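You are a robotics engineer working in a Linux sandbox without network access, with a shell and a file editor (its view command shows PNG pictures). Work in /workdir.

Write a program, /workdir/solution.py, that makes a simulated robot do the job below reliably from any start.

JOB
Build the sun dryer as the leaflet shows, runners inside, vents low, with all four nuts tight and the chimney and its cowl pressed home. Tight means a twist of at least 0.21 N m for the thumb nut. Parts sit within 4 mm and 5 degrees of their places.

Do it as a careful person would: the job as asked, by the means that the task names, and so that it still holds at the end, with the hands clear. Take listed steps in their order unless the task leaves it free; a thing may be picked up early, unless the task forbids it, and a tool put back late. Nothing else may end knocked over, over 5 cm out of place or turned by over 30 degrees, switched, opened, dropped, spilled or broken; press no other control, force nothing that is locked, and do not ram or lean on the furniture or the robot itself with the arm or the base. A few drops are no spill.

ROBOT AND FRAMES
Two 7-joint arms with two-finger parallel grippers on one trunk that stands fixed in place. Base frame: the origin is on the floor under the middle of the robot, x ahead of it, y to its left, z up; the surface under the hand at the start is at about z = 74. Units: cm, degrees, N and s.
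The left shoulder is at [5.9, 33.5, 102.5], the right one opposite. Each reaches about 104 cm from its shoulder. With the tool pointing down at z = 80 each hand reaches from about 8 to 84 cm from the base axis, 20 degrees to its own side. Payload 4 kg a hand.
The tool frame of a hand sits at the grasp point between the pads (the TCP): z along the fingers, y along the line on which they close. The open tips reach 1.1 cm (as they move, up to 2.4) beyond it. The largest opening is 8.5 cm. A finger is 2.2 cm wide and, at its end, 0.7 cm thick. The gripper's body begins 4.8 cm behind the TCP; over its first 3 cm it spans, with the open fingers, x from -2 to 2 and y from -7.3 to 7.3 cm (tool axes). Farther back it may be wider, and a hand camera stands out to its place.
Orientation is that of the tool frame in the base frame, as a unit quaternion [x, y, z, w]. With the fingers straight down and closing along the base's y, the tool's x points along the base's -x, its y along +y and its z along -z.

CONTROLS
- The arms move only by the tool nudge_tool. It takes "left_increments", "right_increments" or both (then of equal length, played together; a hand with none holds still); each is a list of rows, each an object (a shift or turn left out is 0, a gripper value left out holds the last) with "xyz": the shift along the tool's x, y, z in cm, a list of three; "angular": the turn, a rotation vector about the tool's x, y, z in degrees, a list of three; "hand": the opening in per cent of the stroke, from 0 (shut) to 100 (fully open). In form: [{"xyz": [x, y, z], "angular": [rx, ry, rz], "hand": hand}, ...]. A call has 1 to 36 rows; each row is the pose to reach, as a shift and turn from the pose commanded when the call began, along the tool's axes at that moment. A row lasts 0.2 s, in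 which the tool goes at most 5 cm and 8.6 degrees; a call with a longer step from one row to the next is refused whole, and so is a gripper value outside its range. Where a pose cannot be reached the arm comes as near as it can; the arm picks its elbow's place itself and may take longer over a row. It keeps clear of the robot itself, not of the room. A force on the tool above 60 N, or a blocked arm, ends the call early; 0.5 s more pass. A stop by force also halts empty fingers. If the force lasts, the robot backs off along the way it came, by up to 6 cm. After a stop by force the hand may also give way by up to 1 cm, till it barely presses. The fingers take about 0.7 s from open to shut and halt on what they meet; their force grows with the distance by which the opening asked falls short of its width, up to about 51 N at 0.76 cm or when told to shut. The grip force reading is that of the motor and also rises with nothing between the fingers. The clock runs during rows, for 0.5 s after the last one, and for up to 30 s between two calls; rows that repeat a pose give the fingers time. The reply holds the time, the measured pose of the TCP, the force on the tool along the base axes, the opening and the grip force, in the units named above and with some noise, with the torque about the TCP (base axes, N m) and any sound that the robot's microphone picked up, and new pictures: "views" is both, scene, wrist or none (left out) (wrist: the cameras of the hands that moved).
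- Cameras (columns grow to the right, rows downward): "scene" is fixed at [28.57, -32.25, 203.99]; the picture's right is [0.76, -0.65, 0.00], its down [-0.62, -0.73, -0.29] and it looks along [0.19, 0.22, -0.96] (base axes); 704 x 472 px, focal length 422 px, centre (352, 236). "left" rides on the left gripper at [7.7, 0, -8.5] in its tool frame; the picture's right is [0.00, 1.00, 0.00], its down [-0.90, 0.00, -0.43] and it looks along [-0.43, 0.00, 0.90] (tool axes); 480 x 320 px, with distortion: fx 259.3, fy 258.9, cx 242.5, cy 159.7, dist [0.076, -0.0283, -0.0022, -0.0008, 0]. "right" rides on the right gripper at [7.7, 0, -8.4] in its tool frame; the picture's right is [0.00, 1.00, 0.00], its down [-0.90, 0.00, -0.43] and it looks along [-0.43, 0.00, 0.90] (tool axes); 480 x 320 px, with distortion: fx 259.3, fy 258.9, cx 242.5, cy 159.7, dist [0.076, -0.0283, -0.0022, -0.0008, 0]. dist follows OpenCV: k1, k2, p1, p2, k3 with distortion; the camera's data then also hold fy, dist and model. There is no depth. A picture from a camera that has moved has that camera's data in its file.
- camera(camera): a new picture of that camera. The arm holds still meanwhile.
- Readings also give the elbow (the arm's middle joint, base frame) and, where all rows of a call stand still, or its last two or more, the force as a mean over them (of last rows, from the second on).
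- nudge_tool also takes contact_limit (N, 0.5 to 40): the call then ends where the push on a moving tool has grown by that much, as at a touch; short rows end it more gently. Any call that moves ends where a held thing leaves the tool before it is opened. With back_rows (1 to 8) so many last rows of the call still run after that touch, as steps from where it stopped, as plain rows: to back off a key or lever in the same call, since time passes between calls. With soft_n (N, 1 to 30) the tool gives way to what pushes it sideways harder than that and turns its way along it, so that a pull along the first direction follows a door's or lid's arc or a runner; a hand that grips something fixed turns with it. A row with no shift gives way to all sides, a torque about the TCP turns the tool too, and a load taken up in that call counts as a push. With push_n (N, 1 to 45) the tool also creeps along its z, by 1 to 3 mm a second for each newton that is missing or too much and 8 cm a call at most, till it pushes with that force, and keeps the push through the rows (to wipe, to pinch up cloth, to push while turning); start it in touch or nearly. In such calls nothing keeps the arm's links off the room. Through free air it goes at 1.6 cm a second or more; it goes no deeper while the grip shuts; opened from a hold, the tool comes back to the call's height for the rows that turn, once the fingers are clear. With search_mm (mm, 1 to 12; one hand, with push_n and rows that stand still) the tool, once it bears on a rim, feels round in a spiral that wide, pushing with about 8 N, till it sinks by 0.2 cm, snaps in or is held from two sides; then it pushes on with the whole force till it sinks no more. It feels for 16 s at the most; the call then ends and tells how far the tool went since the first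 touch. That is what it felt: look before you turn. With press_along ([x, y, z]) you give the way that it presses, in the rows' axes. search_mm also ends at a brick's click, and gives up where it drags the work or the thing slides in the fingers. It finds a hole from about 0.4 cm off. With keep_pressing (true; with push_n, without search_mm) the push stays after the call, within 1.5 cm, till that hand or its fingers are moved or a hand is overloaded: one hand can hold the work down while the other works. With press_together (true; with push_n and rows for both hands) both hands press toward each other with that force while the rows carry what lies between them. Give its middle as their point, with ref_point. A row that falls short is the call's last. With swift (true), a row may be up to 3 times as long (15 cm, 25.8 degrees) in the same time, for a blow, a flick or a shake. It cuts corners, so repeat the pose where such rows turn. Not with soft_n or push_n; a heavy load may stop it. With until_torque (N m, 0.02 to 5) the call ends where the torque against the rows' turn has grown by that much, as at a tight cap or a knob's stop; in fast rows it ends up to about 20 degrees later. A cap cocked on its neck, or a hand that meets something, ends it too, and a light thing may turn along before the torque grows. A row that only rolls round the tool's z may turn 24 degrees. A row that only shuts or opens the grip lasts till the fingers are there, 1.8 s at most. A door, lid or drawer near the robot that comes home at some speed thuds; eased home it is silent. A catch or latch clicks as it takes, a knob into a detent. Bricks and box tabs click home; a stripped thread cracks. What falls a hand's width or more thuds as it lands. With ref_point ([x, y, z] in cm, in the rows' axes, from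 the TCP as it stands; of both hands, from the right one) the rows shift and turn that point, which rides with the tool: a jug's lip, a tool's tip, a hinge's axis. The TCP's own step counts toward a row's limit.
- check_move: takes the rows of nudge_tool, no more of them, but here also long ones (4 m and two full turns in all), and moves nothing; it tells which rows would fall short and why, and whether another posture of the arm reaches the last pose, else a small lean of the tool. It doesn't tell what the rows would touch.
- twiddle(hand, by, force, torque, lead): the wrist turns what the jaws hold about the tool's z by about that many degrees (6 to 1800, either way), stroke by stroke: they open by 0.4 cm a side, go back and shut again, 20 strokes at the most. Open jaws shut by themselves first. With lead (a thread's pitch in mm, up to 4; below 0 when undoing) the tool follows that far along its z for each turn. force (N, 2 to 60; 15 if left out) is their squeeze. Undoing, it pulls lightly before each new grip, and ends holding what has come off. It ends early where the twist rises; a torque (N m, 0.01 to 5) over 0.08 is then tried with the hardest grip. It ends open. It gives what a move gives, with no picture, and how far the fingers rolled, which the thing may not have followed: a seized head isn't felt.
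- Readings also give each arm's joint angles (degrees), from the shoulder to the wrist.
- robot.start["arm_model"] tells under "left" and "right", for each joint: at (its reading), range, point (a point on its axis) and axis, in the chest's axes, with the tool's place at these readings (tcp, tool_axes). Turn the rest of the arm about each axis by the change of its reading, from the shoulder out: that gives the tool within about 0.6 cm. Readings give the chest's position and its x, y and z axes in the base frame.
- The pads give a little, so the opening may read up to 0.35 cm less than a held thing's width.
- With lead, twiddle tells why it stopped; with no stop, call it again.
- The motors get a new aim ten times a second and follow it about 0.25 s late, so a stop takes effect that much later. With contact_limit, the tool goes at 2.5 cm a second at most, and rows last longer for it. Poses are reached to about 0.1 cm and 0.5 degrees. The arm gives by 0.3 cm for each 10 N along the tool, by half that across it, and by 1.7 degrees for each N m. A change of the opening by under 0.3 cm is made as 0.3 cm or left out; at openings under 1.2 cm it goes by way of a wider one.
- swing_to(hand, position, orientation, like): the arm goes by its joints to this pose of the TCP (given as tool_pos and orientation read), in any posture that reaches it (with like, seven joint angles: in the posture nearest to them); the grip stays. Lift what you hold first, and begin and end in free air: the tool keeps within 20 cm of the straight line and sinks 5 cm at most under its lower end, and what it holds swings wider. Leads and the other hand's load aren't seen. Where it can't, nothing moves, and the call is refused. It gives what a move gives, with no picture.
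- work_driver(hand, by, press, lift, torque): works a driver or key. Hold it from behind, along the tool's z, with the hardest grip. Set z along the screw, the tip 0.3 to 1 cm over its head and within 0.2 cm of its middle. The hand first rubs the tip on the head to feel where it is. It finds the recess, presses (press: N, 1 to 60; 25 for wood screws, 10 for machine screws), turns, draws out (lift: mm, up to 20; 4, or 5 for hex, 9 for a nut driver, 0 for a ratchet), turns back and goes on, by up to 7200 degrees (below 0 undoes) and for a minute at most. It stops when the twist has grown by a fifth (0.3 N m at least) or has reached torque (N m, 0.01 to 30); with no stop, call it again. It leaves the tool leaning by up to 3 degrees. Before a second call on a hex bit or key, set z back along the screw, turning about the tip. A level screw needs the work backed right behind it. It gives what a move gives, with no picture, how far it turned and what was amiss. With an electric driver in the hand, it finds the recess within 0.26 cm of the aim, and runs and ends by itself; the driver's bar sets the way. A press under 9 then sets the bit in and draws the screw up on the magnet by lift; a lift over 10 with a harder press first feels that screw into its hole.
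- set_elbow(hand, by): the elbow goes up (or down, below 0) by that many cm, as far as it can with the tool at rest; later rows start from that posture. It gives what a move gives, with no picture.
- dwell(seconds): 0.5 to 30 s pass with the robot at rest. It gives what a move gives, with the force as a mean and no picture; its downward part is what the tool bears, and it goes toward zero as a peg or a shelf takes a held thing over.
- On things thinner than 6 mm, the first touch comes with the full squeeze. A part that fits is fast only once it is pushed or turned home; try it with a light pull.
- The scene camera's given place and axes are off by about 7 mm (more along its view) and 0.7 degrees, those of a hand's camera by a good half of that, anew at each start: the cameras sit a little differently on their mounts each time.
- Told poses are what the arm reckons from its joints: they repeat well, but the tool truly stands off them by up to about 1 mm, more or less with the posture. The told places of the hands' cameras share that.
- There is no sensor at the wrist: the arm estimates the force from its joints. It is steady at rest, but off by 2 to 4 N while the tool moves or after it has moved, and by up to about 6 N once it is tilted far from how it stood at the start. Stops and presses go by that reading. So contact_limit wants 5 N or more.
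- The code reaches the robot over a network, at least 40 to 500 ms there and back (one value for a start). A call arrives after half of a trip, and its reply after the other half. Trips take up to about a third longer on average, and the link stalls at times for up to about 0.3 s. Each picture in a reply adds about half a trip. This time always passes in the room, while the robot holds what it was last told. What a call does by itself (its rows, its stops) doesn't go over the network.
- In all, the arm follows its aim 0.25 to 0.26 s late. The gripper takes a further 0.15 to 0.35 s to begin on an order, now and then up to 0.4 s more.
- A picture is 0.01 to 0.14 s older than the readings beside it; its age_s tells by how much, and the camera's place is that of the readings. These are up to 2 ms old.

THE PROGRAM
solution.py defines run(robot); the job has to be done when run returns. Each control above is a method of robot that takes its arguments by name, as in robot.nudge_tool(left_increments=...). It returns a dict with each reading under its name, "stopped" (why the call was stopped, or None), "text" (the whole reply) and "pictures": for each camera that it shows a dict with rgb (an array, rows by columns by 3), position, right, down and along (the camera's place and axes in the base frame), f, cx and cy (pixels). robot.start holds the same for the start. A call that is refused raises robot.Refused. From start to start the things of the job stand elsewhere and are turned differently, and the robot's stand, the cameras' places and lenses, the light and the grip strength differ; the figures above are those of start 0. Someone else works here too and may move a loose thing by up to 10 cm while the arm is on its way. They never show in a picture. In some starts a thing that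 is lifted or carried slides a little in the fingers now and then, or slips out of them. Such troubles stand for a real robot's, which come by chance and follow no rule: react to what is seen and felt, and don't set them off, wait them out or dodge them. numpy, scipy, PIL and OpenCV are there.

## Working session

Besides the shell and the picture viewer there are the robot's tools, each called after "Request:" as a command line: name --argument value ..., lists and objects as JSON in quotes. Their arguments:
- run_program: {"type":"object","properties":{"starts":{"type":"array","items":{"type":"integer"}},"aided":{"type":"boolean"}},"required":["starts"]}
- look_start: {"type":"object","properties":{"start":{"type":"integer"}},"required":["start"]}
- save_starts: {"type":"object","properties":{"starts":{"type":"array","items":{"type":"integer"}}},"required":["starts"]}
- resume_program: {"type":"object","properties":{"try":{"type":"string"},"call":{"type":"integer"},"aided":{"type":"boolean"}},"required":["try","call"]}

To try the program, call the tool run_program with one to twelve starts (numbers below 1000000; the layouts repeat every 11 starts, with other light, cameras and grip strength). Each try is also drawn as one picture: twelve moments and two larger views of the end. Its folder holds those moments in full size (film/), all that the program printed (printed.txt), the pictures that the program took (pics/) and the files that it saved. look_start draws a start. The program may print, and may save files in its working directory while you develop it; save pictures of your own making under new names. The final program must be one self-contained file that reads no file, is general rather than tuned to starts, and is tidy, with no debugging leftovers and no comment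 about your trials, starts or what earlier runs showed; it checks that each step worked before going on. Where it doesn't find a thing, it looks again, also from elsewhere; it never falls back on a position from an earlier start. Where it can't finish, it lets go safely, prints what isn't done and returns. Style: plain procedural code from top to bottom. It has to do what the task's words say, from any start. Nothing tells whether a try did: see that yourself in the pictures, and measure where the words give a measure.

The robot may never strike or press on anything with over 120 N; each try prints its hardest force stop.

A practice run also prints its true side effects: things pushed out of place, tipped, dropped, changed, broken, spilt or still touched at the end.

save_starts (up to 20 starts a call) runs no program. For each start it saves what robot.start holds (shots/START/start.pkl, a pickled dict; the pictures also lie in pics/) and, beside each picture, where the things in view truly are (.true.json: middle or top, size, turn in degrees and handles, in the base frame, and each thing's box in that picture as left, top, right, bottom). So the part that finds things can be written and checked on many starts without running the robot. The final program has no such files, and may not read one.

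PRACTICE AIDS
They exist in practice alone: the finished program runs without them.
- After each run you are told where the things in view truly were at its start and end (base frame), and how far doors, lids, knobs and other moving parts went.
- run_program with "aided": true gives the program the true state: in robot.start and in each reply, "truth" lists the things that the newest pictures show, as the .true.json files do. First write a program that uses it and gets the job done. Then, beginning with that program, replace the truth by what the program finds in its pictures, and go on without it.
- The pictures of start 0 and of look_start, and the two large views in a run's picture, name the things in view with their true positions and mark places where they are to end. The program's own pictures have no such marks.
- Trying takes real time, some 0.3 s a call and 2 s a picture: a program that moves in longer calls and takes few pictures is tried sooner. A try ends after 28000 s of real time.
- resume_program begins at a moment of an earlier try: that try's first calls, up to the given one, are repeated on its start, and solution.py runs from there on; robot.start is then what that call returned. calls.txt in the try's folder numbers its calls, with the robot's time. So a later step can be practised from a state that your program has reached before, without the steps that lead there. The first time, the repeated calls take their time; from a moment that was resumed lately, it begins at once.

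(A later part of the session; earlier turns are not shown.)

```bash
cd /workdir; cat dev/src/20_shapes.py dev/src/30_models.py
```

```text
# ---------------------------------------------------------------- shapes
# A shape has edges and solids. An edge sample is a row: point, tangent, the normals of its two faces, and a radius
# if it lies on the outline of a cylinder (the point is then on the axis). A solid is a row: middle, half sizes,
# whether it is round, and its colour.

PLAIN, DARK, LIGHT, BLACK, RED, WHITE = range(6)


def edge(a, b, n1, n2, step=0.5):
    a, b = np.array(a, float), np.array(b, float)
    length = np.linalg.norm(b - a)
    count = max(2, int(length / step))
    return [np.r_[a + (b - a) * (i + 1) / (count + 1), (b - a) / length, n1, n2, 0] for i in range(count)]


def prism(outline, z0, z1, step=0.5):
    """Edges of an upright prism; the outline runs anticlockwise."""
    points = np.c_[np.array(outline, float), np.zeros(len(outline))]
    normals = unit(np.cross(np.roll(points, -1, 0) - points, Z))
    rows = []
    for i, (a, b) in enumerate(zip(points, np.roll(points, -1, 0))):
        rows += edge(a + z1 * Z, b + z1 * Z, Z, normals[i], step) + edge(a + z0 * Z, b + z0 * Z, -Z, normals[i], step)
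        if np.cross(normals[i - 1], normals[i])[2] > 0:
            rows += edge(a + z0 * Z, a + z1 * Z, normals[i - 1], normals[i], step)
    return rows


def rectangle(x0, x1, y0, y1):
    return [(x0, y0), (x1, y0), (x1, y1), (x0, y1)]


def polygon(radius, count, x=0.0, y=0.0):
    turns = (np.arange(count) + 0.5) * 2 * np.pi / count
    return np.c_[x + radius * np.cos(turns), y + radius * np.sin(turns)]


def opening(outline, z, step=0.5, up=Z):
    """The rim of a hole in a flat face."""
    points = np.c_[np.array(outline, float), np.full(len(outline), z)]
    return [row for a, b in zip(points, np.roll(points, -1, 0)) for row in edge(a, b, up, 0 * Z, step)]


def ring(radius, z, face, x=0.0, y=0.0, hole=False, count=24):
    rows = []
    for out in np.c_[polygon(1, count), np.zeros(count)]:
        rows.append(np.r_[np.array([x, y, z]) + radius * out, np.cross(Z, out), face, 0 * Z if hole else out, 0])
    return rows


def solid(x0, x1, y0, y1, z0, z1, colour=PLAIN, is_round=0):
    return [(x0 + x1) / 2, (y0 + y1) / 2, (z0 + z1) / 2, (x1 - x0) / 2, (y1 - y0) / 2, (z1 - z0) / 2, is_round, colour]


def disc(radius, z0, z1, colour=PLAIN):
    return solid(-radius, radius, -radius, radius, z0, z1, colour, 1)


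def box(x0, x1, y0, y1, z0, z1, colour=PLAIN, step=0.5):
    return prism(rectangle(x0, x1, y0, y1), z0, z1, step), [solid(x0, x1, y0, y1, z0, z1, colour)]


def cylinder(radius, z0, z1, colour=PLAIN, step=0.25, count=24):
    rows = ring(radius, z1, Z, count=count) + ring(radius, z0, -Z, count=count)
    for side in (-1, 1):
        rows += [np.r_[row[:12], side * radius] for row in edge(z0 * Z, z1 * Z, 0 * Z, 0 * Z, step)]
    return rows, [disc(radius, z0, z1, colour)]


def corners(row):
    outline = polygon(row[3], 12) if row[6] else np.array(rectangle(-row[3], row[3], -row[4], row[4]))
    return row[:3] + np.array([(x, y, z) for z in (-row[5], row[5]) for x, y in outline])


def skeleton(solids, step=1.0):
    """Points along the edges of the solids, for finding collisions."""
    points = []
    for row in solids:
        low, high = np.split(corners(row), 2)
        for a, b in itertools.chain(zip(low, high), zip(low, np.roll(low, 1, 0)), zip(high, np.roll(high, 1, 0))):
            points += list(np.linspace(a, b, 2 + int(np.linalg.norm(b - a) / step)))
    return np.unique(np.round(points, 3), axis=0).reshape(-1, 3)


def shape(*pieces):
    solids = np.array([row for _, rows in pieces for row in rows], float).reshape(-1, 8)
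    points = skeleton(solids)
    return {"edges": np.array([row for rows, _ in pieces for row in rows]).reshape(-1, 13), "solids": solids, "points": points,
            "bounds": np.array([solid(*np.c_[points.min(0), points.max(0)].ravel())])}


def distances(points, solids):
    """How far each point is from the nearest of the solids; below zero inside."""
    local = points[:, None] - solids[None, :, :3]
    over = np.abs(local) - solids[None, :, 3:6]
    radial = np.linalg.norm(local[..., :2], axis=2) - solids[None, :, 3]
    over[..., 0] = np.where(solids[:, 6] > 0, radial, over[..., 0])
    over[..., 1] = np.where(solids[:, 6] > 0, -9, over[..., 1])
    return (np.linalg.norm(np.maximum(over, 0), axis=2) + np.minimum(over.max(2), 0)).min(1, initial=99)


def blocked(points, eye, solids, grow):
    """Which of the points are hidden from the eye by the solids, grown by so much."""
    half = solids[None, :, 3:6] + grow
    start = points[:, None] - solids[None, :, :3]
    way = (eye - points)[:, None] + 1e-9
    a, b = (-half - start) / way, (half - start) / way
    near, far = np.minimum(a, b).max(2), np.maximum(a, b).min(2)
    if solids[:, 6].any():
        square = (way[..., :2] ** 2).sum(2)
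        middle = -(start[..., :2] * way[..., :2]).sum(2) / square
        spread = middle ** 2 - ((start[..., :2] ** 2).sum(2) - half[..., 0] ** 2) / square
        root = np.where(spread > 0, np.sqrt(np.abs(spread)), -1)
        near = np.where(solids[:, 6] > 0, np.maximum(near, middle - root), near)
        far = np.where(solids[:, 6] > 0, np.minimum(far, middle + root), far)
    return ((near < far) & (far > 0) & (near < 1)).any(1)


# ---------------------------------------------------------------- the hand and the kit

FULL_OPENING = 8.5
DOWN = turn(Y, 180)  # fingers straight down, the camera on the side of -x
SOCKET_X, SOCKET_Y = 13.2, 9.2
CORNERS = ((-1, -1), (1, -1), (1, 1), (-1, 1))
BASE_HEIGHT, WALL_HEIGHT, RUNNER_TOP, SCREEN_HEIGHT, LID_THICKNESS, LID_HOLES = 2.4, 11.0, 4.4, 2.8, 1.2, 7.8
TENON, STUD, SPIGOT, CHIMNEY_HEIGHT, PLUG, STEM = 1.7, 2.3, 1.0, 7.5, 1.2, 2.0


def finger_tip(width):
    """How far the finger tips reach beyond the TCP; they swing forward as they close."""
    return 2.4 + 5.7 * (np.sqrt(1 - (width / 11.4 - 0.1) ** 2) - 1)


def hand_shape(width, with_wrist=True):
    return rounded_hand_shape(round(float(width), 1), with_wrist)


@functools.cache
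def rounded_hand_shape(width, with_wrist):
    tip, gap = finger_tip(width), width / 2
    rows = [solid(-2, 2, -4.3, 4.3, -9, -4.8)]
    for y0, y1, half, z0, z1 in ((gap, gap + 0.7, 1.1, tip - 4, tip), (gap + 0.6, gap + 1.3, 0.8, tip - 4, tip - 0.6),
                                 (gap + 0.1, gap + 3.2, 1.4, tip - 5.5, tip - 3.3),
                                 (max(gap - 1, 0.1), gap + 3.4, 1.95, tip - 8, tip - 4.3),
                                 (0, max(gap + 3.2, 6.4), 1.95, -9.5, tip - 6.3)):
        rows += [solid(-half, half, y0, y1, z0, z1), solid(-half, half, -y1, -y0, z0, z1)]
    if with_wrist:
        rows += [disc(3.9, -15, -8.5), disc(4.7, -35, -14), solid(3, 10.3, -1.8, 1.8, -12.5, -7.3), solid(3, 8.5, -4.8, 4.8, -18.5, -14)]
    return shape(([], rows))


def base_shape():
    sockets = [(opening(np.array(rectangle(-0.7, 0.7, -0.7, 0.7)) + (SOCKET_X * x, SOCKET_Y * y), 0, 0.25), []) for x, y in CORNERS]
    return shape(box(-15.5, 15.5, -11.5, 11.5, -2.0, 0, DARK, 0.7), *sockets)


def post_shape():
    """The origin is at the shoulder; the grooves face +x and +y."""
    side, groove, floor = 1.2, 0.34, 0.6
    outline = [(-side, -side), (side, -side), (side, -groove), (floor, -groove), (floor, groove), (side, groove),
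               (side, side), (groove, side), (groove, floor), (-groove, floor), (-groove, side), (-side, side)]
    return shape((prism(outline, 0, WALL_HEIGHT, 0.4), [solid(-side, side, -side, side, 0, WALL_HEIGHT, LIGHT)]),
                 ([], [solid(-0.68, 0.68, -0.68, 0.68, -TENON, 0)]),
                 cylinder(0.265, WALL_HEIGHT, WALL_HEIGHT + STUD - 0.1, count=8))


def screen_shape():
    fields = [(opening(rectangle(x0, x1, -7, 7), SCREEN_HEIGHT), []) for x0, x1 in ((-11.5, -0.7), (0.7, 11.5))]
    bars = [solid(*bar, 0, SCREEN_HEIGHT, LIGHT) for bar in ((-12.7, 12.7, -7.8, -7), (-12.7, 12.7, 7, 7.8), (-12.7, -11.5, -7, 7),
                                                            (-0.7, 0.7, -7, 7), (11.5, 12.7, -7, 7))]
    return shape((prism(rectangle(-12.7, 12.7, -7.8, 7.8), 0, SCREEN_HEIGHT), bars + [solid(-11.5, 11.5, -7, 7, 0, 0.2)]), *fields)


def lid_shape():
    top = LID_THICKNESS
    rims = opening(rectangle(-11.8, 11.8, -7.62, -2.6), top) + opening(rectangle(-11.8, 11.8, 2.6, 7.62), top)
    rims += ring(1.52, top, Z, LID_HOLES, hole=True) + ring(0.28, top, Z, -LID_HOLES, hole=True, count=10)
    for x, y in CORNERS:
        rims += ring(0.4, top, Z, SOCKET_X * x, SOCKET_Y * y, hole=True, count=12)
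    bars = [solid(*bar, 0, top, DARK) for bar in ((-15, 15, -10.8, -7.6), (-15, 15, 7.6, 10.8), (-15, -11.8, -7.6, 7.6),
                                                  (11.8, 15, -7.6, 7.6), (-11.8, 6.4, -2.6, 2.6), (9.2, 11.8, -2.6, 2.6))]
    return shape((prism(rectangle(-15, 15, -10.8, 10.8), 0, top) + rims, bars + [solid(-11.8, 11.8, -7.6, 7.6, 0.05, top - 0.2)]),
                 box(-2.78, 2.78, -0.78, 0.78, top, 3.7, LIGHT))


def nut_shape():
    """The origin is under the boss; flats face x and y."""
    rims = ring(0.3, 1.7, Z, hole=True, count=10) + ring(0.3, 0, -Z, hole=True, count=10)
    return shape((prism(polygon(1.46, 8), 0.4, 1.7, 0.28) + rims, [disc(1.35, 0.4, 1.7, RED)]),
                 cylinder(0.8, 0, 0.4, RED, count=16))


SHAPES = {
    "base": base_shape(),
    "post": post_shape(),
    "end wall": shape(box(-8.5, 8.5, -0.31, 0.31, 0, WALL_HEIGHT, LIGHT), box(-7, 7, 0.3, 1.08, RUNNER_TOP - 1, RUNNER_TOP, DARK)),
    "vented wall": shape(box(-12.5, 12.5, -0.31, 0.31, 0, WALL_HEIGHT, LIGHT)),
    "heat plate": shape(box(-11.86, 11.86, -8.7, 8.7, 0, 0.2, BLACK), box(-3.48, 3.48, -0.3, 0.3, 0.2, 2.8, BLACK)),
    "screen": screen_shape(),
    "lid": lid_shape(),
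    "nut": nut_shape(),
    "chimney": shape(cylinder(1.6, 0.4, CHIMNEY_HEIGHT, BLACK), cylinder(1.88, 0, 0.4, BLACK, 0.12), cylinder(1.5, -SPIGOT, 0, BLACK)),
    "cowl": shape((ring(2.4, 3.15, Z, hole=True, count=40), [disc(2.4, 2.25, 3.1), disc(2.4, 3.1, 3.15, WHITE), disc(1.2, 3.15, 3.7, WHITE),
                                                            disc(0.3, 3.7, 4.3, WHITE), disc(1.6, PLUG, 2.25), disc(1.3, 0, PLUG)])),
    "thermometer": shape((ring(1.82, 3.45, Z, hole=True, count=40), [disc(2, STEM, 3.3), disc(1.82, 3.3, 3.45, WHITE)]),
                         cylinder(0.2, 0, STEM, step=0.4, count=4)),
    "post rack": shape(box(-3, 3, -11, 11, 0, 2.6, DARK)),
    "wall rack": shape(box(-7, 7, -6.8, 6.8, 0, 3.4, DARK)),
    "nut stand": shape(box(-10, 10, -2.2, 2.2, 0, 1.2, DARK), ([], [solid(x - 0.2, x + 0.2, -0.2, 0.2, 1.2, 2.0) for x in (-7.2, -2.4, 2.4, 7.2)])),
    "block": shape(box(-3, 3, -3, 3, 0, 2.0, DARK)),
    "leaflet": shape((edge((0, -21, 0), (0, 21, 0), -X, 0 * Z, 1) + [row for y in (-21, 21) for row in edge((0, y, 0), (10.2, y, 27.9), -X, 0 * Z, 1)],
                      [solid(0, 1.6, -21, 21, 0, 0.3, WHITE)] + [solid(0.364 * z, 12, -21, 21, z, z + 4) for z in range(0, 28, 4)])),
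}
TOPS = {"base": 0, "heat plate": 0.2, "screen": 0.2, "lid": LID_THICKNESS, "nut stand": 1.2, "block": 2.0}  # what others may lie on
FLAT_PARTS = ("heat plate", "screen", "lid")
SMALL_PARTS = ("nut", "chimney", "cowl", "thermometer")
REST_TILTS = {"nut": (0, 180, 90), "chimney": (92, 0), "thermometer": (0, 47), "post": (90,)}  # how things come to lie


def make_thing(kind, pose):
    return {"kind": kind, "shape": SHAPES[kind], "pose": pose}
```

```bash
cd /workdir; cat dev/src/50_arm.py
```

```text
# ---------------------------------------------------------------- the arms

JOINT_LIMITS = np.array([175, 126, 175, 145, 175, 117, 175.0])
MIRROR = {"left": np.eye(4), "right": np.diag([1.0, -1, 1, 1])}


def learn_arms(start):
    """Takes the shoulder's place and the links' lengths from the arm model; the right arm mirrors the left."""
    model = start["arm_model"]["left"]
    points = np.array(model["point"])
    S["shoulder"] = points[0] * [1, 1, 0] + np.array(start["chest position"]) + points[1] * Z
    S["links"] = [np.linalg.norm(a - b) for a, b in ((points[1], points[3]), (points[3], points[5]), (points[5], model["tcp"]))]


def spin(axis, degrees):
    return Rotation.from_rotvec(np.outer(degrees, axis), degrees=True).as_matrix()


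def forward(hand, joints):
    """Tool poses for rows of joint angles, and the shoulder, elbow, wrist and TCP for each."""
    q = np.atleast_2d(joints)
    upper = spin(Z, -q[:, 0]) @ spin(Y, q[:, 1])
    fore = upper @ spin(Z, q[:, 2]) @ spin(Y, q[:, 3])
    tool = fore @ spin(Z, q[:, 4]) @ spin(Y, q[:, 5]) @ spin(Z, q[:, 6] + 180)
    links = [np.tile(S["shoulder"], (len(q), 1))] + [length * axes[:, :, 2] for length, axes in zip(S["links"], (upper, fore, tool))]
    line = np.cumsum(np.stack(links, 1), 1)
    poses = np.tile(np.eye(4), (len(q), 1, 1))
    poses[:, :3, :3], poses[:, :3, 3] = tool, line[:, 3]
    return MIRROR[hand] @ poses @ MIRROR[hand], line @ MIRROR[hand][:3, :3]


@functools.lru_cache(maxsize=20000)
def postures(hand, entries):
    """Joint angles that reach the pose with these entries, for a range of elbow places, and how awkward each is."""
    pose = MIRROR[hand] @ np.reshape(entries, (4, 4)) @ MIRROR[hand]
    upper, fore, tool = S["links"]
    to_wrist = pose[:3, 3] - tool * pose[:3, 2] - S["shoulder"]
    reach = np.linalg.norm(to_wrist)
    if not 25 < reach < upper + fore - 0.6:
        return np.zeros((0, 7)), np.zeros(0)
    bend = np.degrees(np.arccos((reach ** 2 - upper ** 2 - fore ** 2) / (2 * upper * fore)))
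    lift = np.arccos((upper ** 2 + reach ** 2 - fore ** 2) / (2 * upper * reach))
    up, inward, ahead = frame(np.zeros(3), to_wrist, Z)[:3, :3].T
    swivel = np.arange(-10, 76, 5.0)
    elbow = np.cos(lift) * ahead + np.sin(lift) * (np.outer(np.cos(np.radians(swivel)), up) - np.outer(np.sin(np.radians(swivel)), inward))
    q1, q2 = -np.degrees(np.arctan2(elbow[:, 1], elbow[:, 0])), np.degrees(np.arccos(elbow[:, 2]))
    axes = spin(Z, -q1) @ spin(Y, q2)
    forearm = np.einsum("nji,nj->ni", axes, to_wrist - upper * elbow)
    q3, q4 = np.degrees(np.arctan2(forearm[:, 1], forearm[:, 0])), np.full(len(swivel), bend)
    wrist = (axes @ spin(Z, q3) @ spin(Y, q4)).transpose(0, 2, 1) @ pose[:3, :3] @ np.diag([-1, -1, 1])
    q = np.c_[q1, q2, q3, q4, np.degrees(np.c_[np.arctan2(wrist[:, 1, 2], wrist[:, 0, 2]), np.arccos(wrist[:, 2, 2].clip(-1, 1)),
                                               np.arctan2(wrist[:, 2, 1], -wrist[:, 2, 0])])]
    room = np.c_[JOINT_LIMITS - np.abs(q), q[:, 5] - 5, q[:, 3] - 5]
    cost = ((swivel - 10) / 40) ** 2 + (np.maximum(0, 1 - room / [25, 20, 25, 20, 40, 20, 45, 25, 30]) ** 2).sum(1) * 3
    fine = (room > 5).all(1)
    return q[fine], cost[fine]


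def best_posture(hand, pose, near=None):
    """The easiest joint angles for the pose (close to near, if given) and their cost; None if it is out of reach."""
    q, cost = postures(hand, tuple(pose.round(4).flat))
    if near is not None and len(q):
        cost = cost + 1e3 * (np.abs(q - near).max(1) > 100)
    return (q[cost.argmin()], cost.min()) if len(q) and cost.min() < 1e3 else (None, np.inf)


def strain(hand, poses):
    """How awkward the arm is at worst along these neighbouring poses; infinite where it cannot follow them."""
    q, worst = None, 0
    for pose in poses:
        q, cost = best_posture(hand, pose, q)
        worst = max(worst, cost)
        if q is None:
            break
    return worst


def command(name, **arguments):
    reply = getattr(S["robot"], name)(**arguments)
    if "left_tool_pos" in reply:
        S["readings"] = reply
    return reply


def reading(hand, name):
    return np.array(S["readings"][f"{hand}_{name}"], float)


def opening_of(hand):
    return float(reading(hand, "grip_width"))


def tool_pose(hand):
    pose = shift(reading(hand, "tool_pos"))
    pose[:3, :3] = Rotation.from_quat(reading(hand, "orientation")).as_matrix()
    return pose


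def held(hand):
    return next((thing for thing in S["things"] if thing.get("hand") == hand), None)


def where(thing):
    return tool_pose(thing["hand"]) @ thing["pose"] if thing.get("hand") else thing["pose"]


def gap_between(pose_a, shape_a, pose_b, shape_b):
    """The distance between two shapes, if it is under a few cm."""
    gap = 99
    relative = inv(pose_a) @ pose_b
    for move, mine, theirs in ((relative, shape_a, shape_b), (inv(relative), shape_b, shape_a)):
        points = apply(move, theirs["points"])
        near = ((points > mine["points"].min(0) - 4) & (points < mine["points"].max(0) + 4)).all(1)
        if near.any():
            gap = min(gap, distances(points[near], mine["solids"]).min())
    return gap


def clearance(hand, pose, width, load=None, ignore=(), with_other_hand=False):
    """The room that the hand, and a load given as (pose in the tool, shape), have at this pose."""
    obstacles = [(where(thing), thing["shape"]) for thing in without(S["things"], ignore) if thing.get("hand") != hand]
    if with_other_hand:
        obstacles.append((tool_pose(OTHER[hand]), hand_shape(opening_of(OTHER[hand]))))
    middles = np.array([apply(place, body["bounds"][0, :3]) for place, body in obstacles])
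    halves = np.array([np.abs(place[:3, :3]) @ body["bounds"][0, 3:6] for place, body in obstacles])
    gap = 99
    for place, body in [(pose, hand_shape(width))] + ([(pose @ load[0], load[1])] if load else []):
        points = apply(place, body["points"])
        low, high = points.min(0), points.max(0)
        gap = min(gap, low[2] - S["table"])
        for i in np.flatnonzero(((middles - halves < high + 3) & (middles + halves > low - 3)).all(1)):
            gap = min(gap, gap_between(place, body, *obstacles[i]))
    return gap


def room_from_other_arm(hand, joints):
    """Roughly the least gap between this arm, at any of these postures, and the other one as it stands."""
    def beads(side, q):
        poses, line = forward(side, q)
        points = [line[:, i] + (line[:, i + 1] - line[:, i]) * share for i in range(3) for share in (0.25, 0.5, 0.75, 1)]
        points += [poses[:, :3, :] @ point for point in ((6, 0, -10, 1), (4, 0, -16, 1), (0, 3.5, -5, 1), (0, -3.5, -5, 1))]
        return np.concatenate(points)
    mine, theirs = beads(hand, joints), beads(OTHER[hand], reading(OTHER[hand], "joint angles"))
    return np.linalg.norm(mine[:, None] - theirs[None], axis=2).min() - 11


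def between(start, goal, step=4.0, degrees=7.5):
    """Poses in even steps along the straight way; the last is the goal."""
    distance, turned = apart(start, goal)
    count = int(max(1, np.ceil(distance / step), np.ceil(turned / degrees)))
    way = rotvec(inv(start) @ goal)
    return [shift((goal[:3, 3] - start[:3, 3]) * i / count) @ start @ turn(way, i / count) for i in range(1, count + 1)]


def follow(hand, poses, width=None, **options):
    """Runs the tool through the poses. Gives the reason if it was stopped on the way."""
    while len(poses):
        back = inv(tool_pose(hand))
        poses = [pose for a, b in zip([tool_pose(hand)] + poses, poses) for pose in between(a, b, 4.9, 8.4)]
        rows = []
        for pose in poses[:36]:
            if rows and np.linalg.norm(rotvec(back @ pose)) > 165:
                break
            rows.append({"xyz": (back @ pose)[:3, 3].tolist(), "angular": rotvec(back @ pose).tolist()})
            if width is not None:
                rows[-1]["hand"] = float(np.clip(100 * width / FULL_OPENING, 0, 100))
        stopped = command("nudge_tool", **{hand + "_increments": rows}, **options)["stopped"]
        if stopped:
            return stopped
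        poses = poses[len(rows):]
    return None


def move(hand, goal, step=4.0, degrees=7.5, **options):
    return follow(hand, between(tool_pose(hand), goal, step, degrees), **options)


def set_opening(hand, width):
    move(hand, tool_pose(hand), width=width)
    return opening_of(hand)


def joint_way(hand, start, start_joints, goal, goal_joints):
    """Tool poses in row-sized steps as the joints go evenly from one posture to the other, and those postures."""
    shares = np.linspace(0, 1, 241)
    joints = start_joints + np.outer(shares, goal_joints - start_joints)
    poses, _ = forward(hand, joints)
    slip = inv(poses[0]) @ start
    travel = np.linalg.norm(np.diff(poses[:, :3, 3], axis=0), axis=1) / 4.3
    turning = Rotation.from_matrix(poses[:-1, :3, :3].transpose(0, 2, 1) @ poses[1:, :3, :3]).magnitude() / np.radians(7.6)
    progress = np.r_[0, np.cumsum(np.maximum(travel, turning))]
    count = int(progress[-1] + apart(poses[0], start)[0] / 2) + 1
    picks = np.minimum(np.searchsorted(progress, progress[-1] * np.arange(1, count) / count), 240)
    return [poses[i] @ twist(untwist(slip) * (1 - shares[i])) for i in picks] + [goal], joints[list(picks) + [240]]


def overhead(hand, pose, height, joints):
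    """A pose above this one at that height, drawn in toward the shoulder as far as need be, and its posture."""
    if pose[2, 3] >= height:
        return pose, joints
    inward = (apply(MIRROR[hand], S["shoulder"]) - pose[:3, 3]) * [1, 1, 0]
    for pull in (0, 2, 4, 7, 10, 14):
        above = shift(unit(inward) * pull) @ raised(pose, height - pose[2, 3])
        q, _ = best_posture(hand, above, joints)
        if q is not None:
            return above, q
    return None, None


def paced(hand, poses, width, load, needed):
    """The way through the poses, with short steps where there is little room; None if there is less than needed."""
    legs, room = list(zip(poses, poses[1:])), []
    for a, b in legs:
        room.append(min(clearance(hand, pose, width, load, with_other_hand=True) for pose in between(a, b, 2.5, 5)))
        if room[-1] < needed:
            return None
    return [pose for i, (a, b) in enumerate(legs) for pose in (between(a, b, 1.5, 4) if min(room[max(i - 1, 0):i + 2]) < 3 else [b])]


def plan_way(hand, goal, width):
    """A free way to the goal: the poses up, across and down, the posture across and the room left to the other arm."""
    start, start_joints = tool_pose(hand), reading(hand, "joint angles")
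    goal_joints, _ = best_posture(hand, goal)
    if goal_joints is None:
        return None
    thing = held(hand)
    load = (thing["pose"], thing["shape"]) if thing else None
    needed = [min(2.0, clearance(hand, end, width, load) - 0.15) for end in (start, goal)]
    highest = max(start[2, 3], goal[2, 3])
    for height in [0, highest] + [z for z in S["table"] + np.arange(14, 46, 3.0) if z > highest + 1]:
        (first, q1), (second, q2) = overhead(hand, start, height, start_joints), overhead(hand, goal, height, goal_joints)
        if first is None or second is None or (load and height < highest):
            continue
        across, joints = joint_way(hand, first, q1, second, q2)
        across = paced(hand, [first] + across, width, load, 2.0)
        up = across and ([] if first is start else paced(hand, [start] + between(start, first), width, load, needed[0]))
        down = across and ([] if second is goal else paced(hand, [second] + between(second, goal), width, load, needed[1]))
        if up is not None and down is not None:
            return (up, across, down), q2, room_from_other_arm(hand, np.vstack([joints, goal_joints]))
    return None


def travel(hand, goal, width=None, make_way=True):
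    """Takes the tool to the goal, round everything that is known; the other arm makes way if it has to."""
    widest = max(opening_of(hand), width or 0)
    plan = plan_way(hand, goal, widest)
    if (plan is None or plan[2] < 4) and make_way and not parked(OTHER[hand]):
        park(OTHER[hand])
        plan = plan_way(hand, goal, widest)
    if plan is None or plan[2] < 0:
        raise Trouble(f"no free way for the {hand} hand")
    (up, across, down), posture, _ = plan
    stopped = follow(hand, up + across + down, width)
    if not stopped and not arrived(hand, goal):
        stopped = swing(hand, across[-1], posture) or follow(hand, down)
    if stopped or not arrived(hand, goal):
        raise Trouble(f"the {hand} hand did not get there ({stopped})")


def arrived(hand, goal):
    distance, turned = apart(tool_pose(hand), goal)
    return distance < 0.6 and turned < 2


def swing(hand, goal, posture):
    try:
        return command("swing_to", hand=hand, position=goal[:3, 3].tolist(), like=posture.tolist(),
                       orientation=Rotation.from_matrix(goal[:3, :3]).as_quat().tolist())["stopped"]
    except S["robot"].Refused as refusal:
        return str(refusal)


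def parking_place(hand):
    return apply(MIRROR[hand], (42, 42, S["table"] + 32))


def parked(hand):
    return np.linalg.norm(tool_pose(hand)[:3, 3] - parking_place(hand)) < 3


def park(hand):
    """Puts the hand high up on its own side, turned no more than it need be."""
    roll = reading(hand, "joint angles")[6]
    choices = [shift(parking_place(hand)) @ turn(Z, yaw) @ DOWN for yaw in range(0, 360, 20)]
    choices = [(pose, *best_posture(hand, pose)) for pose in choices]
    goal = min(choices, key=lambda c: np.inf if c[1] is None else c[2] + abs(c[1][6] - roll) / 90)[0]
    plan = plan_way(hand, goal, opening_of(hand))
    if plan is None:
        move(hand, raised(tool_pose(hand), 8), contact_limit=12)
        plan = plan_way(hand, goal, opening_of(hand))
    if plan is None or follow(hand, sum(plan[0], [])) or (not arrived(hand, goal) and swing(hand, goal, plan[1])):
        raise Trouble(f"the {hand} hand cannot get out of the way")


def photo(hand):
    picture = command("camera", camera=hand)["pictures"][hand]
    S["last shot"][hand] = make_shot(hand, picture, {side: tool_pose(side) for side in HANDS}, {side: opening_of(side) for side in HANDS})
    return S["last shot"][hand]


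def viewpoint(hand, target, distance, yaw, dip):
    """The tool pose from which the hand's camera looks at the target, heading by yaw and dip degrees downward."""
    axes = (turn(Z, yaw) @ turn(Y, dip))[:3, :3]
    return frame(target - distance * axes[:, 0], axes[:, 0], axes[:, 1]) @ inv(S["mount"][hand])


def begin(robot):
    start = robot.start
    S.update(robot=robot, readings=start, things=[], table=74.0)
    learn_arms(start)
    S["mount"] = {hand: inv(tool_pose(hand)) @ told_pose(start["pictures"][hand]) for hand in HANDS}
    S["mount error"] = {hand: np.eye(4) for hand in HANDS}
    S["last shot"] = {}
    S["green"] = {hand: np.array([98.0, 122, 95]) for hand in HANDS}
```

```bash
cd /workdir; cat dev/src/70_handling.py dev/src/75_placing.py
```

```text
# ---------------------------------------------------------------- taking

EIGHT_WAYS = [turn(Z, yaw)[:3, 0] for yaw in range(0, 360, 45)]
# For each part: the points to grip, the lines along which to close, its width there and how deep the tips may go.
GRIPS = {
    "post": ([(0, 0, 9.2)], [X, Y, -X, -Y], 2.4, (1.5, 0.9)),
    "end wall": ([(x, 0, 9.7) for x in (0, -3, 3)], [Y, -Y], 0.6, (1.6, 1.0, 0.2)),
    "vented wall": ([(x, 0, 9.7) for x in (0, -3, 3)], [Y, -Y], 0.6, (1.6, 1.0, 0.2)),
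    "heat plate": ([(0, 0, 1.7)], [Y, -Y], 0.6, (1.15, 0.85, 0.55)),
    "screen": ([(0, y, 1.9) for y in (0, -2, 2)], [X, -X], 1.4, (1.3, 0.9)),
    "lid": ([(0, 0, 2.7)], [Y, -Y], 1.55, (1.15, 0.85, 0.55)),
    "nut": ([(0, 0, 1.05)], EIGHT_WAYS, 2.7, (0.65, 0.4, 0.15)),
    "chimney": ([(0, 0, 4.0), (0, 0, 5.6)], EIGHT_WAYS, 3.2, (1.1, 0.7)),
    "cowl": ([(0, 0, 2.8)], EIGHT_WAYS, 4.8, (1.0, 0.7)),
    "thermometer": ([(0, 0, 2.7)], EIGHT_WAYS, 4.0, (0.5,)),
}
SPARE = 1.5  # how much wider than a part the fingers open
WALL_LEAN = 5  # walls have play in their rack; leaning them toward the robot brings them within reach


@functools.cache
def grasps(kind):
    """Tool poses in the part's frame at which the open fingers do not touch it, each with a penalty."""
    points, lines, width, depths = GRIPS[kind]
    tilts = range(-180, 180, 15) if kind == "nut" else range(-50, 51, 10)
    result = []
    for (i, point), line, tilt, (j, depth) in itertools.product(enumerate(points), lines, tilts, enumerate(depths)):
        grasp = shift(point) @ turn(line, tilt) @ frame(0 * Z, -Z, np.cross(line, -Z)) @ shift(0, 0, depth - finger_tip(width))
        if gap_between(grasp, hand_shape(width + 0.7), np.eye(4), SHAPES[kind]) > 0.2:
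            result.append((grasp, 0.5 * (i > 0) + 0.4 * j))
    return result


def slant(pose):
    return angle(pose[:3, 2], -Z)


def as_taken(thing):
    """The pose that the fingers aim for. In a rack that is the thing set straight, its top staying where it is."""
    pose, top = thing["pose"], shift(0, 0, WALL_HEIGHT)
    if "rack" not in thing:
        return pose
    lean = -np.sign(pose[0, 1]) * np.tan(np.radians(WALL_LEAN)) * (thing["kind"] != "post")
    return frame((pose @ top)[:3, 3], Z + lean * pose[:3, 1] * [1, 1, 0], pose[:3, 0]) @ inv(top)


def pick_cost(hand, pose, grasp):
    pick = pose @ grasp
    if slant(pick) > 56 or abs(pick[2, 1]) > 0.15:
        return np.inf
    return (slant(pick) / 30) ** 2 + strain(hand, [pick, shift(-4, 0, 4) @ pick]) if strain(hand, [shift(-1, 0, 3) @ pick]) < np.inf else np.inf


def transfer(thing, targets, rise, steepest, hands=HANDS):
    """The best way to take the thing and lower it onto one of the targets, as (cost, hand, grasp, target); or None."""
    pose, width = as_taken(thing), GRIPS[thing["kind"]][2] + SPARE
    options = []
    for hand, (grasp, penalty) in itertools.product(hands, grasps(thing["kind"])):
        places = [(target, target @ grasp) for target in targets if (target @ grasp)[2, 2] < -np.cos(np.radians(steepest))]
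        cost = penalty + pick_cost(hand, pose, grasp) if places else np.inf
        for target, place in places if cost < np.inf else ():
            total = cost + (slant(place) / 20) ** 2 + strain(hand, [place, raised(place, rise)])
            if total < np.inf and abs(place[2, 1]) < 0.15:
                rolls = [best_posture(hand, end)[0][6] for end in (pose @ grasp, place)]
                total += (abs(rolls[0] - reading(hand, "joint angles")[6]) + abs(rolls[1] - rolls[0])) / 300
                options.append((total, hand, grasp, target))
    best = None
    for total, hand, grasp, target in sorted(options, key=lambda option: option[0]):
        if best and total > best[0]:
            break
        room = min(max(room_beside(hand, thing, pose @ grasp))[0], clearance(hand, target @ grasp, width, ignore=[thing]))
        if room > 0.12 and (not best or total + 4 * max(0, 0.6 - room) < best[0]):
            best = total + 4 * max(0, 0.6 - room), hand, grasp, target
    return best


def room_beside(hand, thing, pose):
    """The room that the open fingers have as they come down round the thing, for a few sideways offsets."""
    width = GRIPS[thing["kind"]][2] + SPARE
    for offset in (0, 0.25, -0.25, 0.5, -0.5):
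        room = min(clearance(hand, raised(pose @ shift(0, offset, 0), lift), width, ignore=[thing]) for lift in (0, 2))
        yield min(room, SPARE / 2 - abs(offset)), offset
        if room > SPARE / 2 - abs(offset):
            break


def look_before_grasp(hand, thing, grasp):
    """Hovers over the grasp and takes a shot."""
    pick = as_taken(thing) @ grasp
    hover, _ = overhead(hand, pick, pick[2, 3] + (12 if thing["kind"] in FLAT_PARTS else 7), None)
    if hover is None:
        raise Trouble(f"the {thing['kind']} is out of reach")
    travel(hand, hover, next((w for w in (FULL_OPENING, 6) if clearance(hand, hover, w) > 1.5), GRIPS[thing["kind"]][2] + SPARE))
    return photo(hand)


def grip(hand, thing, grasp):
    """Closes the fingers on the thing, which has just been measured."""
    width = GRIPS[thing["kind"]][2]
    aim = as_taken(thing)
    goal = shift((thing["pose"] - aim)[:3, 3] * [1, 1, 0]) @ aim @ grasp
    down = aim @ grasp @ shift(0, max(room_beside(hand, thing, aim @ grasp))[1], 0)
    way_in = aim[:3, 2] if "rack" in thing else Z
    move(hand, shift(3.4 * way_in) @ down, step=1.5, width=width + SPARE)
    if move(hand, down, step=0.45, contact_limit=9):
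        move(hand, shift(4 * way_in) @ tool_pose(hand))
        raise Trouble(f"the fingers met something on their way to the {thing['kind']}")
    if apart(tool_pose(hand), goal)[0] > 0.12:
        move(hand, goal, step=0.3)
    off = inv(tool_pose(hand)) @ goal
    gripped = set_opening(hand, 0)
    if not width - 0.5 < gripped < width + 0.3:
        set_opening(hand, width + SPARE)
        move(hand, shift(4 * way_in) @ tool_pose(hand))
        raise Trouble(f"the fingers closed to {gripped} cm on the {thing['kind']}")
    thing.update(hand=hand, pose=twist(untwist(off) * [1, 0, 1, 0, 1, 0]) @ inv(grasp), gripped=gripped)


def draw_rack_nearer(wall):
    """If the other walls are hard to reach, slides and turns their rack a little by the wall that is held."""
    rack, hand = wall["rack"], wall["hand"]
    load = [thing for thing in S["things"] if thing.get("rack") is rack and thing is not wall] + [rack]
    if len(load) < 2 or rack.get("drawn"):
        return
    centre, choices = rack["pose"][:3, 3], []
    for pull, yaw in itertools.product((0, 1.5, 3), range(-20, 21, 5)):
        moves = [shift(centre - share * pull * X) @ turn(Z, share * yaw) @ shift(-centre) for share in (0.5, 1)]
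        last = as_taken({**load[-2], "pose": shift(0.7, 0, 0) @ moves[1] @ load[-2]["pose"]})
        cost = min(pick_cost(side, last, grasp) + penalty for side in HANDS for grasp, penalty in grasps(load[-2]["kind"]))
        cost += (pull > 0 or yaw != 0) * (2 + pull / 4 + abs(yaw) / 20) + 0.2 * strain(hand, [step @ tool_pose(hand) for step in moves])
        choices.append((cost, moves))
    for cost, moves in sorted(choices, key=lambda choice: choice[0]):
        if cost == np.inf or np.allclose(moves[1], np.eye(4)):
            return
        if all(gap_between(step @ where(a), a["shape"], where(b), b["shape"]) > 0.8
               for step in moves for a in load + [wall] for b in without(S["things"], load + [wall])):
            before = tool_pose(hand)
            move(hand, moves[1] @ before, step=0.25, degrees=1.2, contact_limit=15)
            for thing in load:
                thing.update(pose=tool_pose(hand) @ inv(before) @ thing["pose"], drawn=True)
            return


def lift(thing):
    racked = "rack" in thing
    if racked and thing["kind"] != "post":
        draw_rack_nearer(thing)
    thing["taken from"] = where(thing), thing.pop("rack", None)
    move(thing["hand"], shift(3.6 * (where(thing)[:3, 2] if racked else Z)) @ tool_pose(thing["hand"]), step=0.9)
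    check_grip(thing)


def still_held(thing):
    return abs(opening_of(thing["hand"]) - thing["gripped"]) < 0.3


def check_grip(thing):
    if not still_held(thing):
        raise Trouble(f"the {thing['kind']} has left the fingers")


def find_again(thing, shots=()):
    """Finds a loose thing anew, with its rack if it stands in one; forgets it if it is nowhere near."""
    row = [other for other in S["things"] if "rack" in thing and other.get("rack") is thing["rack"]]
    if not (row and search_near(row, shots)):
        thing.pop("rack", None)
        if not search_near([thing], shots):
            S["things"] = without(S["things"], [thing])


def pick_up(thing, hand, grasp):
    """Measures the thing from close by and, if it is where it was taken to be, grips and lifts it."""
    shots, expected = [look_before_grasp(hand, thing, grasp)], thing["pose"]
    measure(shots, thing)
    log('pre-grasp',thing['kind'],thing['seen'],thing['shown'],untwist(inv(expected)@thing['pose'])*K6)
    if thing["seen"] < 0.65:
        thing["pose"] = expected
        shots += filter(None, [look_at([thing], middle_of([thing]), [hand], (22, 30), (45, 60), shots)])
        measure(shots, thing)
        log('second look',thing['seen'],thing['shown'],untwist(inv(expected)@thing['pose'])*K6)
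        if thing["seen"] < 0.6:
            thing["pose"] = expected
            find_again(thing, shots)
            raise Trouble(f"the {thing['kind']} was not where it had been")
        look_before_grasp(hand, thing, grasp)
    if pick_cost(hand, as_taken(thing), grasp) == np.inf or apart(thing["pose"], expected)[1] > 45:
        raise Trouble(f"the {thing['kind']} has to be taken in another way")
    grip(hand, thing, grasp)
    lift(thing)


def free_spots():
    """Spots on the table with room all round, those near the middle of the hands' common reach first."""
    spots = np.array([(x, y, S["table"] + 0.5) for x in range(32, 66, 3) for y in range(-50, 36, 3)])
    room = np.min([distances(apply(inv(where(thing)), spots), thing["shape"]["bounds"]) for thing in S["things"]], 0)
    spots = [spot for spot, gap in zip(spots, room) if gap > 7 and inside_table(spot) > 6]
    return sorted(spots, key=lambda spot: np.linalg.norm(spot[:2] - (45, 0)))


def relay(thing, targets, rise, steepest):
    """Stands a part on a free spot from where it can be taken to one of the targets, or lays it halfway there."""
    kind = thing["kind"]
    for tilt, spot in itertools.product((0, 90) if kind == "nut" else (0,), free_spots()[:60:4]):
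        rests = [shift(spot * [1, 1, 0]) @ turn(Z, yaw) @ lying(kind, tilt) for yaw in range(0, 360, 45)]
        if tilt == 0 and (tipped(thing) > 112 or not transfer({**thing, "pose": rests[0]}, targets, rise, steepest)):
            continue
        way = transfer(thing, rests, 3, 56)
        if way:
            _, hand, grasp, rest = way
            log('RELAY',kind,hand,spot,tilt,slant(as_taken(thing)@grasp),slant(rest@grasp))
            pick_up(thing, hand, grasp)
            travel(hand, raised(rest @ inv(thing["pose"]), 2))
            check_grip(thing)
            set_down(thing)
            return
    raise Trouble(f"there is no way to take the {kind} to its place")


def set_down(thing):
    """Lowers the thing till it rests on something and lets it go."""
    lowest = apply(where(thing), thing["shape"]["points"])[:, 2].min()
    move(thing["hand"], raised(tool_pose(thing["hand"]), S["table"] - lowest - 0.1), step=0.3, contact_limit=6)
    let_go(thing)


def let_go(thing):
    hand = thing["hand"]
    thing.update(pose=where(thing), hand=None)
    set_opening(hand, GRIPS[thing["kind"]][2] + SPARE)
    move(hand, shift(-2 * tool_pose(hand)[:3, 2] + 3 * Z) @ tool_pose(hand), step=1.5)


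# ---------------------------------------------------------------- placing

HOVER = 3.0  # how far over its entry a part is held to be measured
IN_FINGERS = (0.3, 0.02, 0.3, 0.15, 2, 0.15)
DRYER = (0.1, 0.1, 0.04, 0.05, 0.05, 0.3)
NUT_TORQUE, THREAD_PITCH, PRESS_FORCE = 0.33, 1.0, 45


def built():
    return [thing for thing in S["things"] if thing.get("placed")]


def follow_slide(shots, thing):
    """Finds how the thing sits in the fingers, even if it has slid or turned in them."""
    pads = shift(0, 0, finger_tip(thing["gripped"]) - 1)
    others = without(S["things"], [thing])
    trials = []
    for x, z, pitch in itertools.product((0, -0.7, 0.7), (0, 0.7), (0, -5, 5, -11, 11)):
        trials.append({**thing, "pose": shift(x, 0, z) @ pads @ turn(Y, pitch) @ inv(pads) @ thing["pose"]})
        fit(shots, [([trials[-1]], IN_FINGERS)], others, (10, 7, 4, 3, 2, 1.5))
        if trials[0]["seen"] > 0.75:
            break
    thing.update(max(trials, key=lambda trial: trial["seen"] + 0.08 * (trial is trials[0])))


def measure_in_hand(thing, host, target):
    """Measures how the thing sits in the fingers and where the dryer stands, as that hand reckons it."""
    hand = thing["hand"]
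    shots = [photo(hand)]
    if thing["kind"] != "nut":
        middle = (middle_of([thing]) + target[:3, 3]) / 2
        shots += filter(None, [look_at([thing, host], middle, [OTHER[hand]], dips=(25, 40, 55), taken=thing.get("watched", ()))])
        thing["watched"] = thing.get("watched", []) + shots[1:]
    check_grip(thing)
    inner = [part for part in built() if part["kind"] in ("heat plate", "screen")]
    for shot in shots:
        shot["disregard"] = built() if shot is shots[0] and len(shots) > 1 and thing["kind"] in FLAT_PARTS else inner
    before = thing["pose"], host["pose"]
    follow_slide(shots, thing)
    groups = [(built(), DRYER), ([thing], IN_FINGERS)] + [([host], (0.05, 0.05, 0.03, 0.3, 0.3, 0.2))] * (host is not S["base"])
    fit(shots, groups, S["things"], (8, 6, 4, 3, 2, 1.5), (0.1, 0.1, 0.1, 0.2, 0.2, 0.2))
    log('in hand',len(shots),'%.2f'%thing['seen'],thing['shown'],untwist(thing['pose']@inv(before[0]))*K6,'host %.2f all %.2f'%(host['seen'],share_seen(built())),untwist(inv(before[1])@host['pose'])*K6)
    if share_seen(built()) < 0.4:
        search_near(built(), shots)
        raise Trouble("the dryer was not where it had been")


def height_over(thing, target):
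    return (where(thing) - target)[2, 3]


def press(hand, force, rows=2, **options):
    down = tool_pose(hand)[:3, :3].T @ -Z
    return command("nudge_tool", **{hand + "_increments": [{}] * rows}, push_n=force, press_along=down.tolist(), **options)


def lower(thing, target, entry, seat):
    """Lowers the thing into its place, till it is at most seat above it; it feels for the way in if it catches."""
    hand = thing["hand"]
    goal = target @ inv(thing["pose"])
    caught = move(hand, raised(goal, entry + 0.5), step=0.5, contact_limit=9)
    caught = caught or move(hand, raised(goal, max(entry - 0.7, 0.1)), step=0.2, contact_limit=7)
    caught = caught or move(hand, raised(goal, -0.1), step=0.5, contact_limit=9)
    check_grip(thing)
    log('lowered',caught,untwist(inv(target)@where(thing))*K6)
    if height_over(thing, target) > seat and thing["kind"] in ("post", *SMALL_PARTS):
        press(hand, 14, search_mm=3)
        log('searched',untwist(inv(target)@where(thing))*K6)
    if height_over(thing, target) > seat:
        move(hand, raised(tool_pose(hand), entry + HOVER - height_over(thing, target)), step=1.0)
        raise Trouble(f"the {thing['kind']} did not go in")


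def confirm(thing, target, hand):
    """Checks in a picture or two that the thing, let go, sits in its place; it then counts as built in."""
    shots = [photo(hand)]
    for _ in range(2):
        thing["pose"] = target @ turn(Z, heading(inv(target) @ thing["pose"]))
        fit(shots, [([thing], (0.2, 0.2, 0.2, 1, 1, 2))], S["things"], (6, 4, 3, 2, 1.5))
        log('placed %.2f'%thing['seen'],thing['shown'],untwist(inv(target)@where(thing))*K6)
        if thing["seen"] > 0.5 and np.abs(thing["pose"] - target)[:3, 3].max() < 0.35 and tipped(thing) < 3:
            thing.update(placed=True, pose=frame(np.r_[thing["pose"][:2, 3], target[2, 3]], Z, thing["pose"][:3, 0]))
            return
        shots += filter(None, [look_at([thing], middle_of([thing]), [hand], (22, 30), (45, 60), shots)])
    raise Trouble(f"the {thing['kind']} does not sit right")
```

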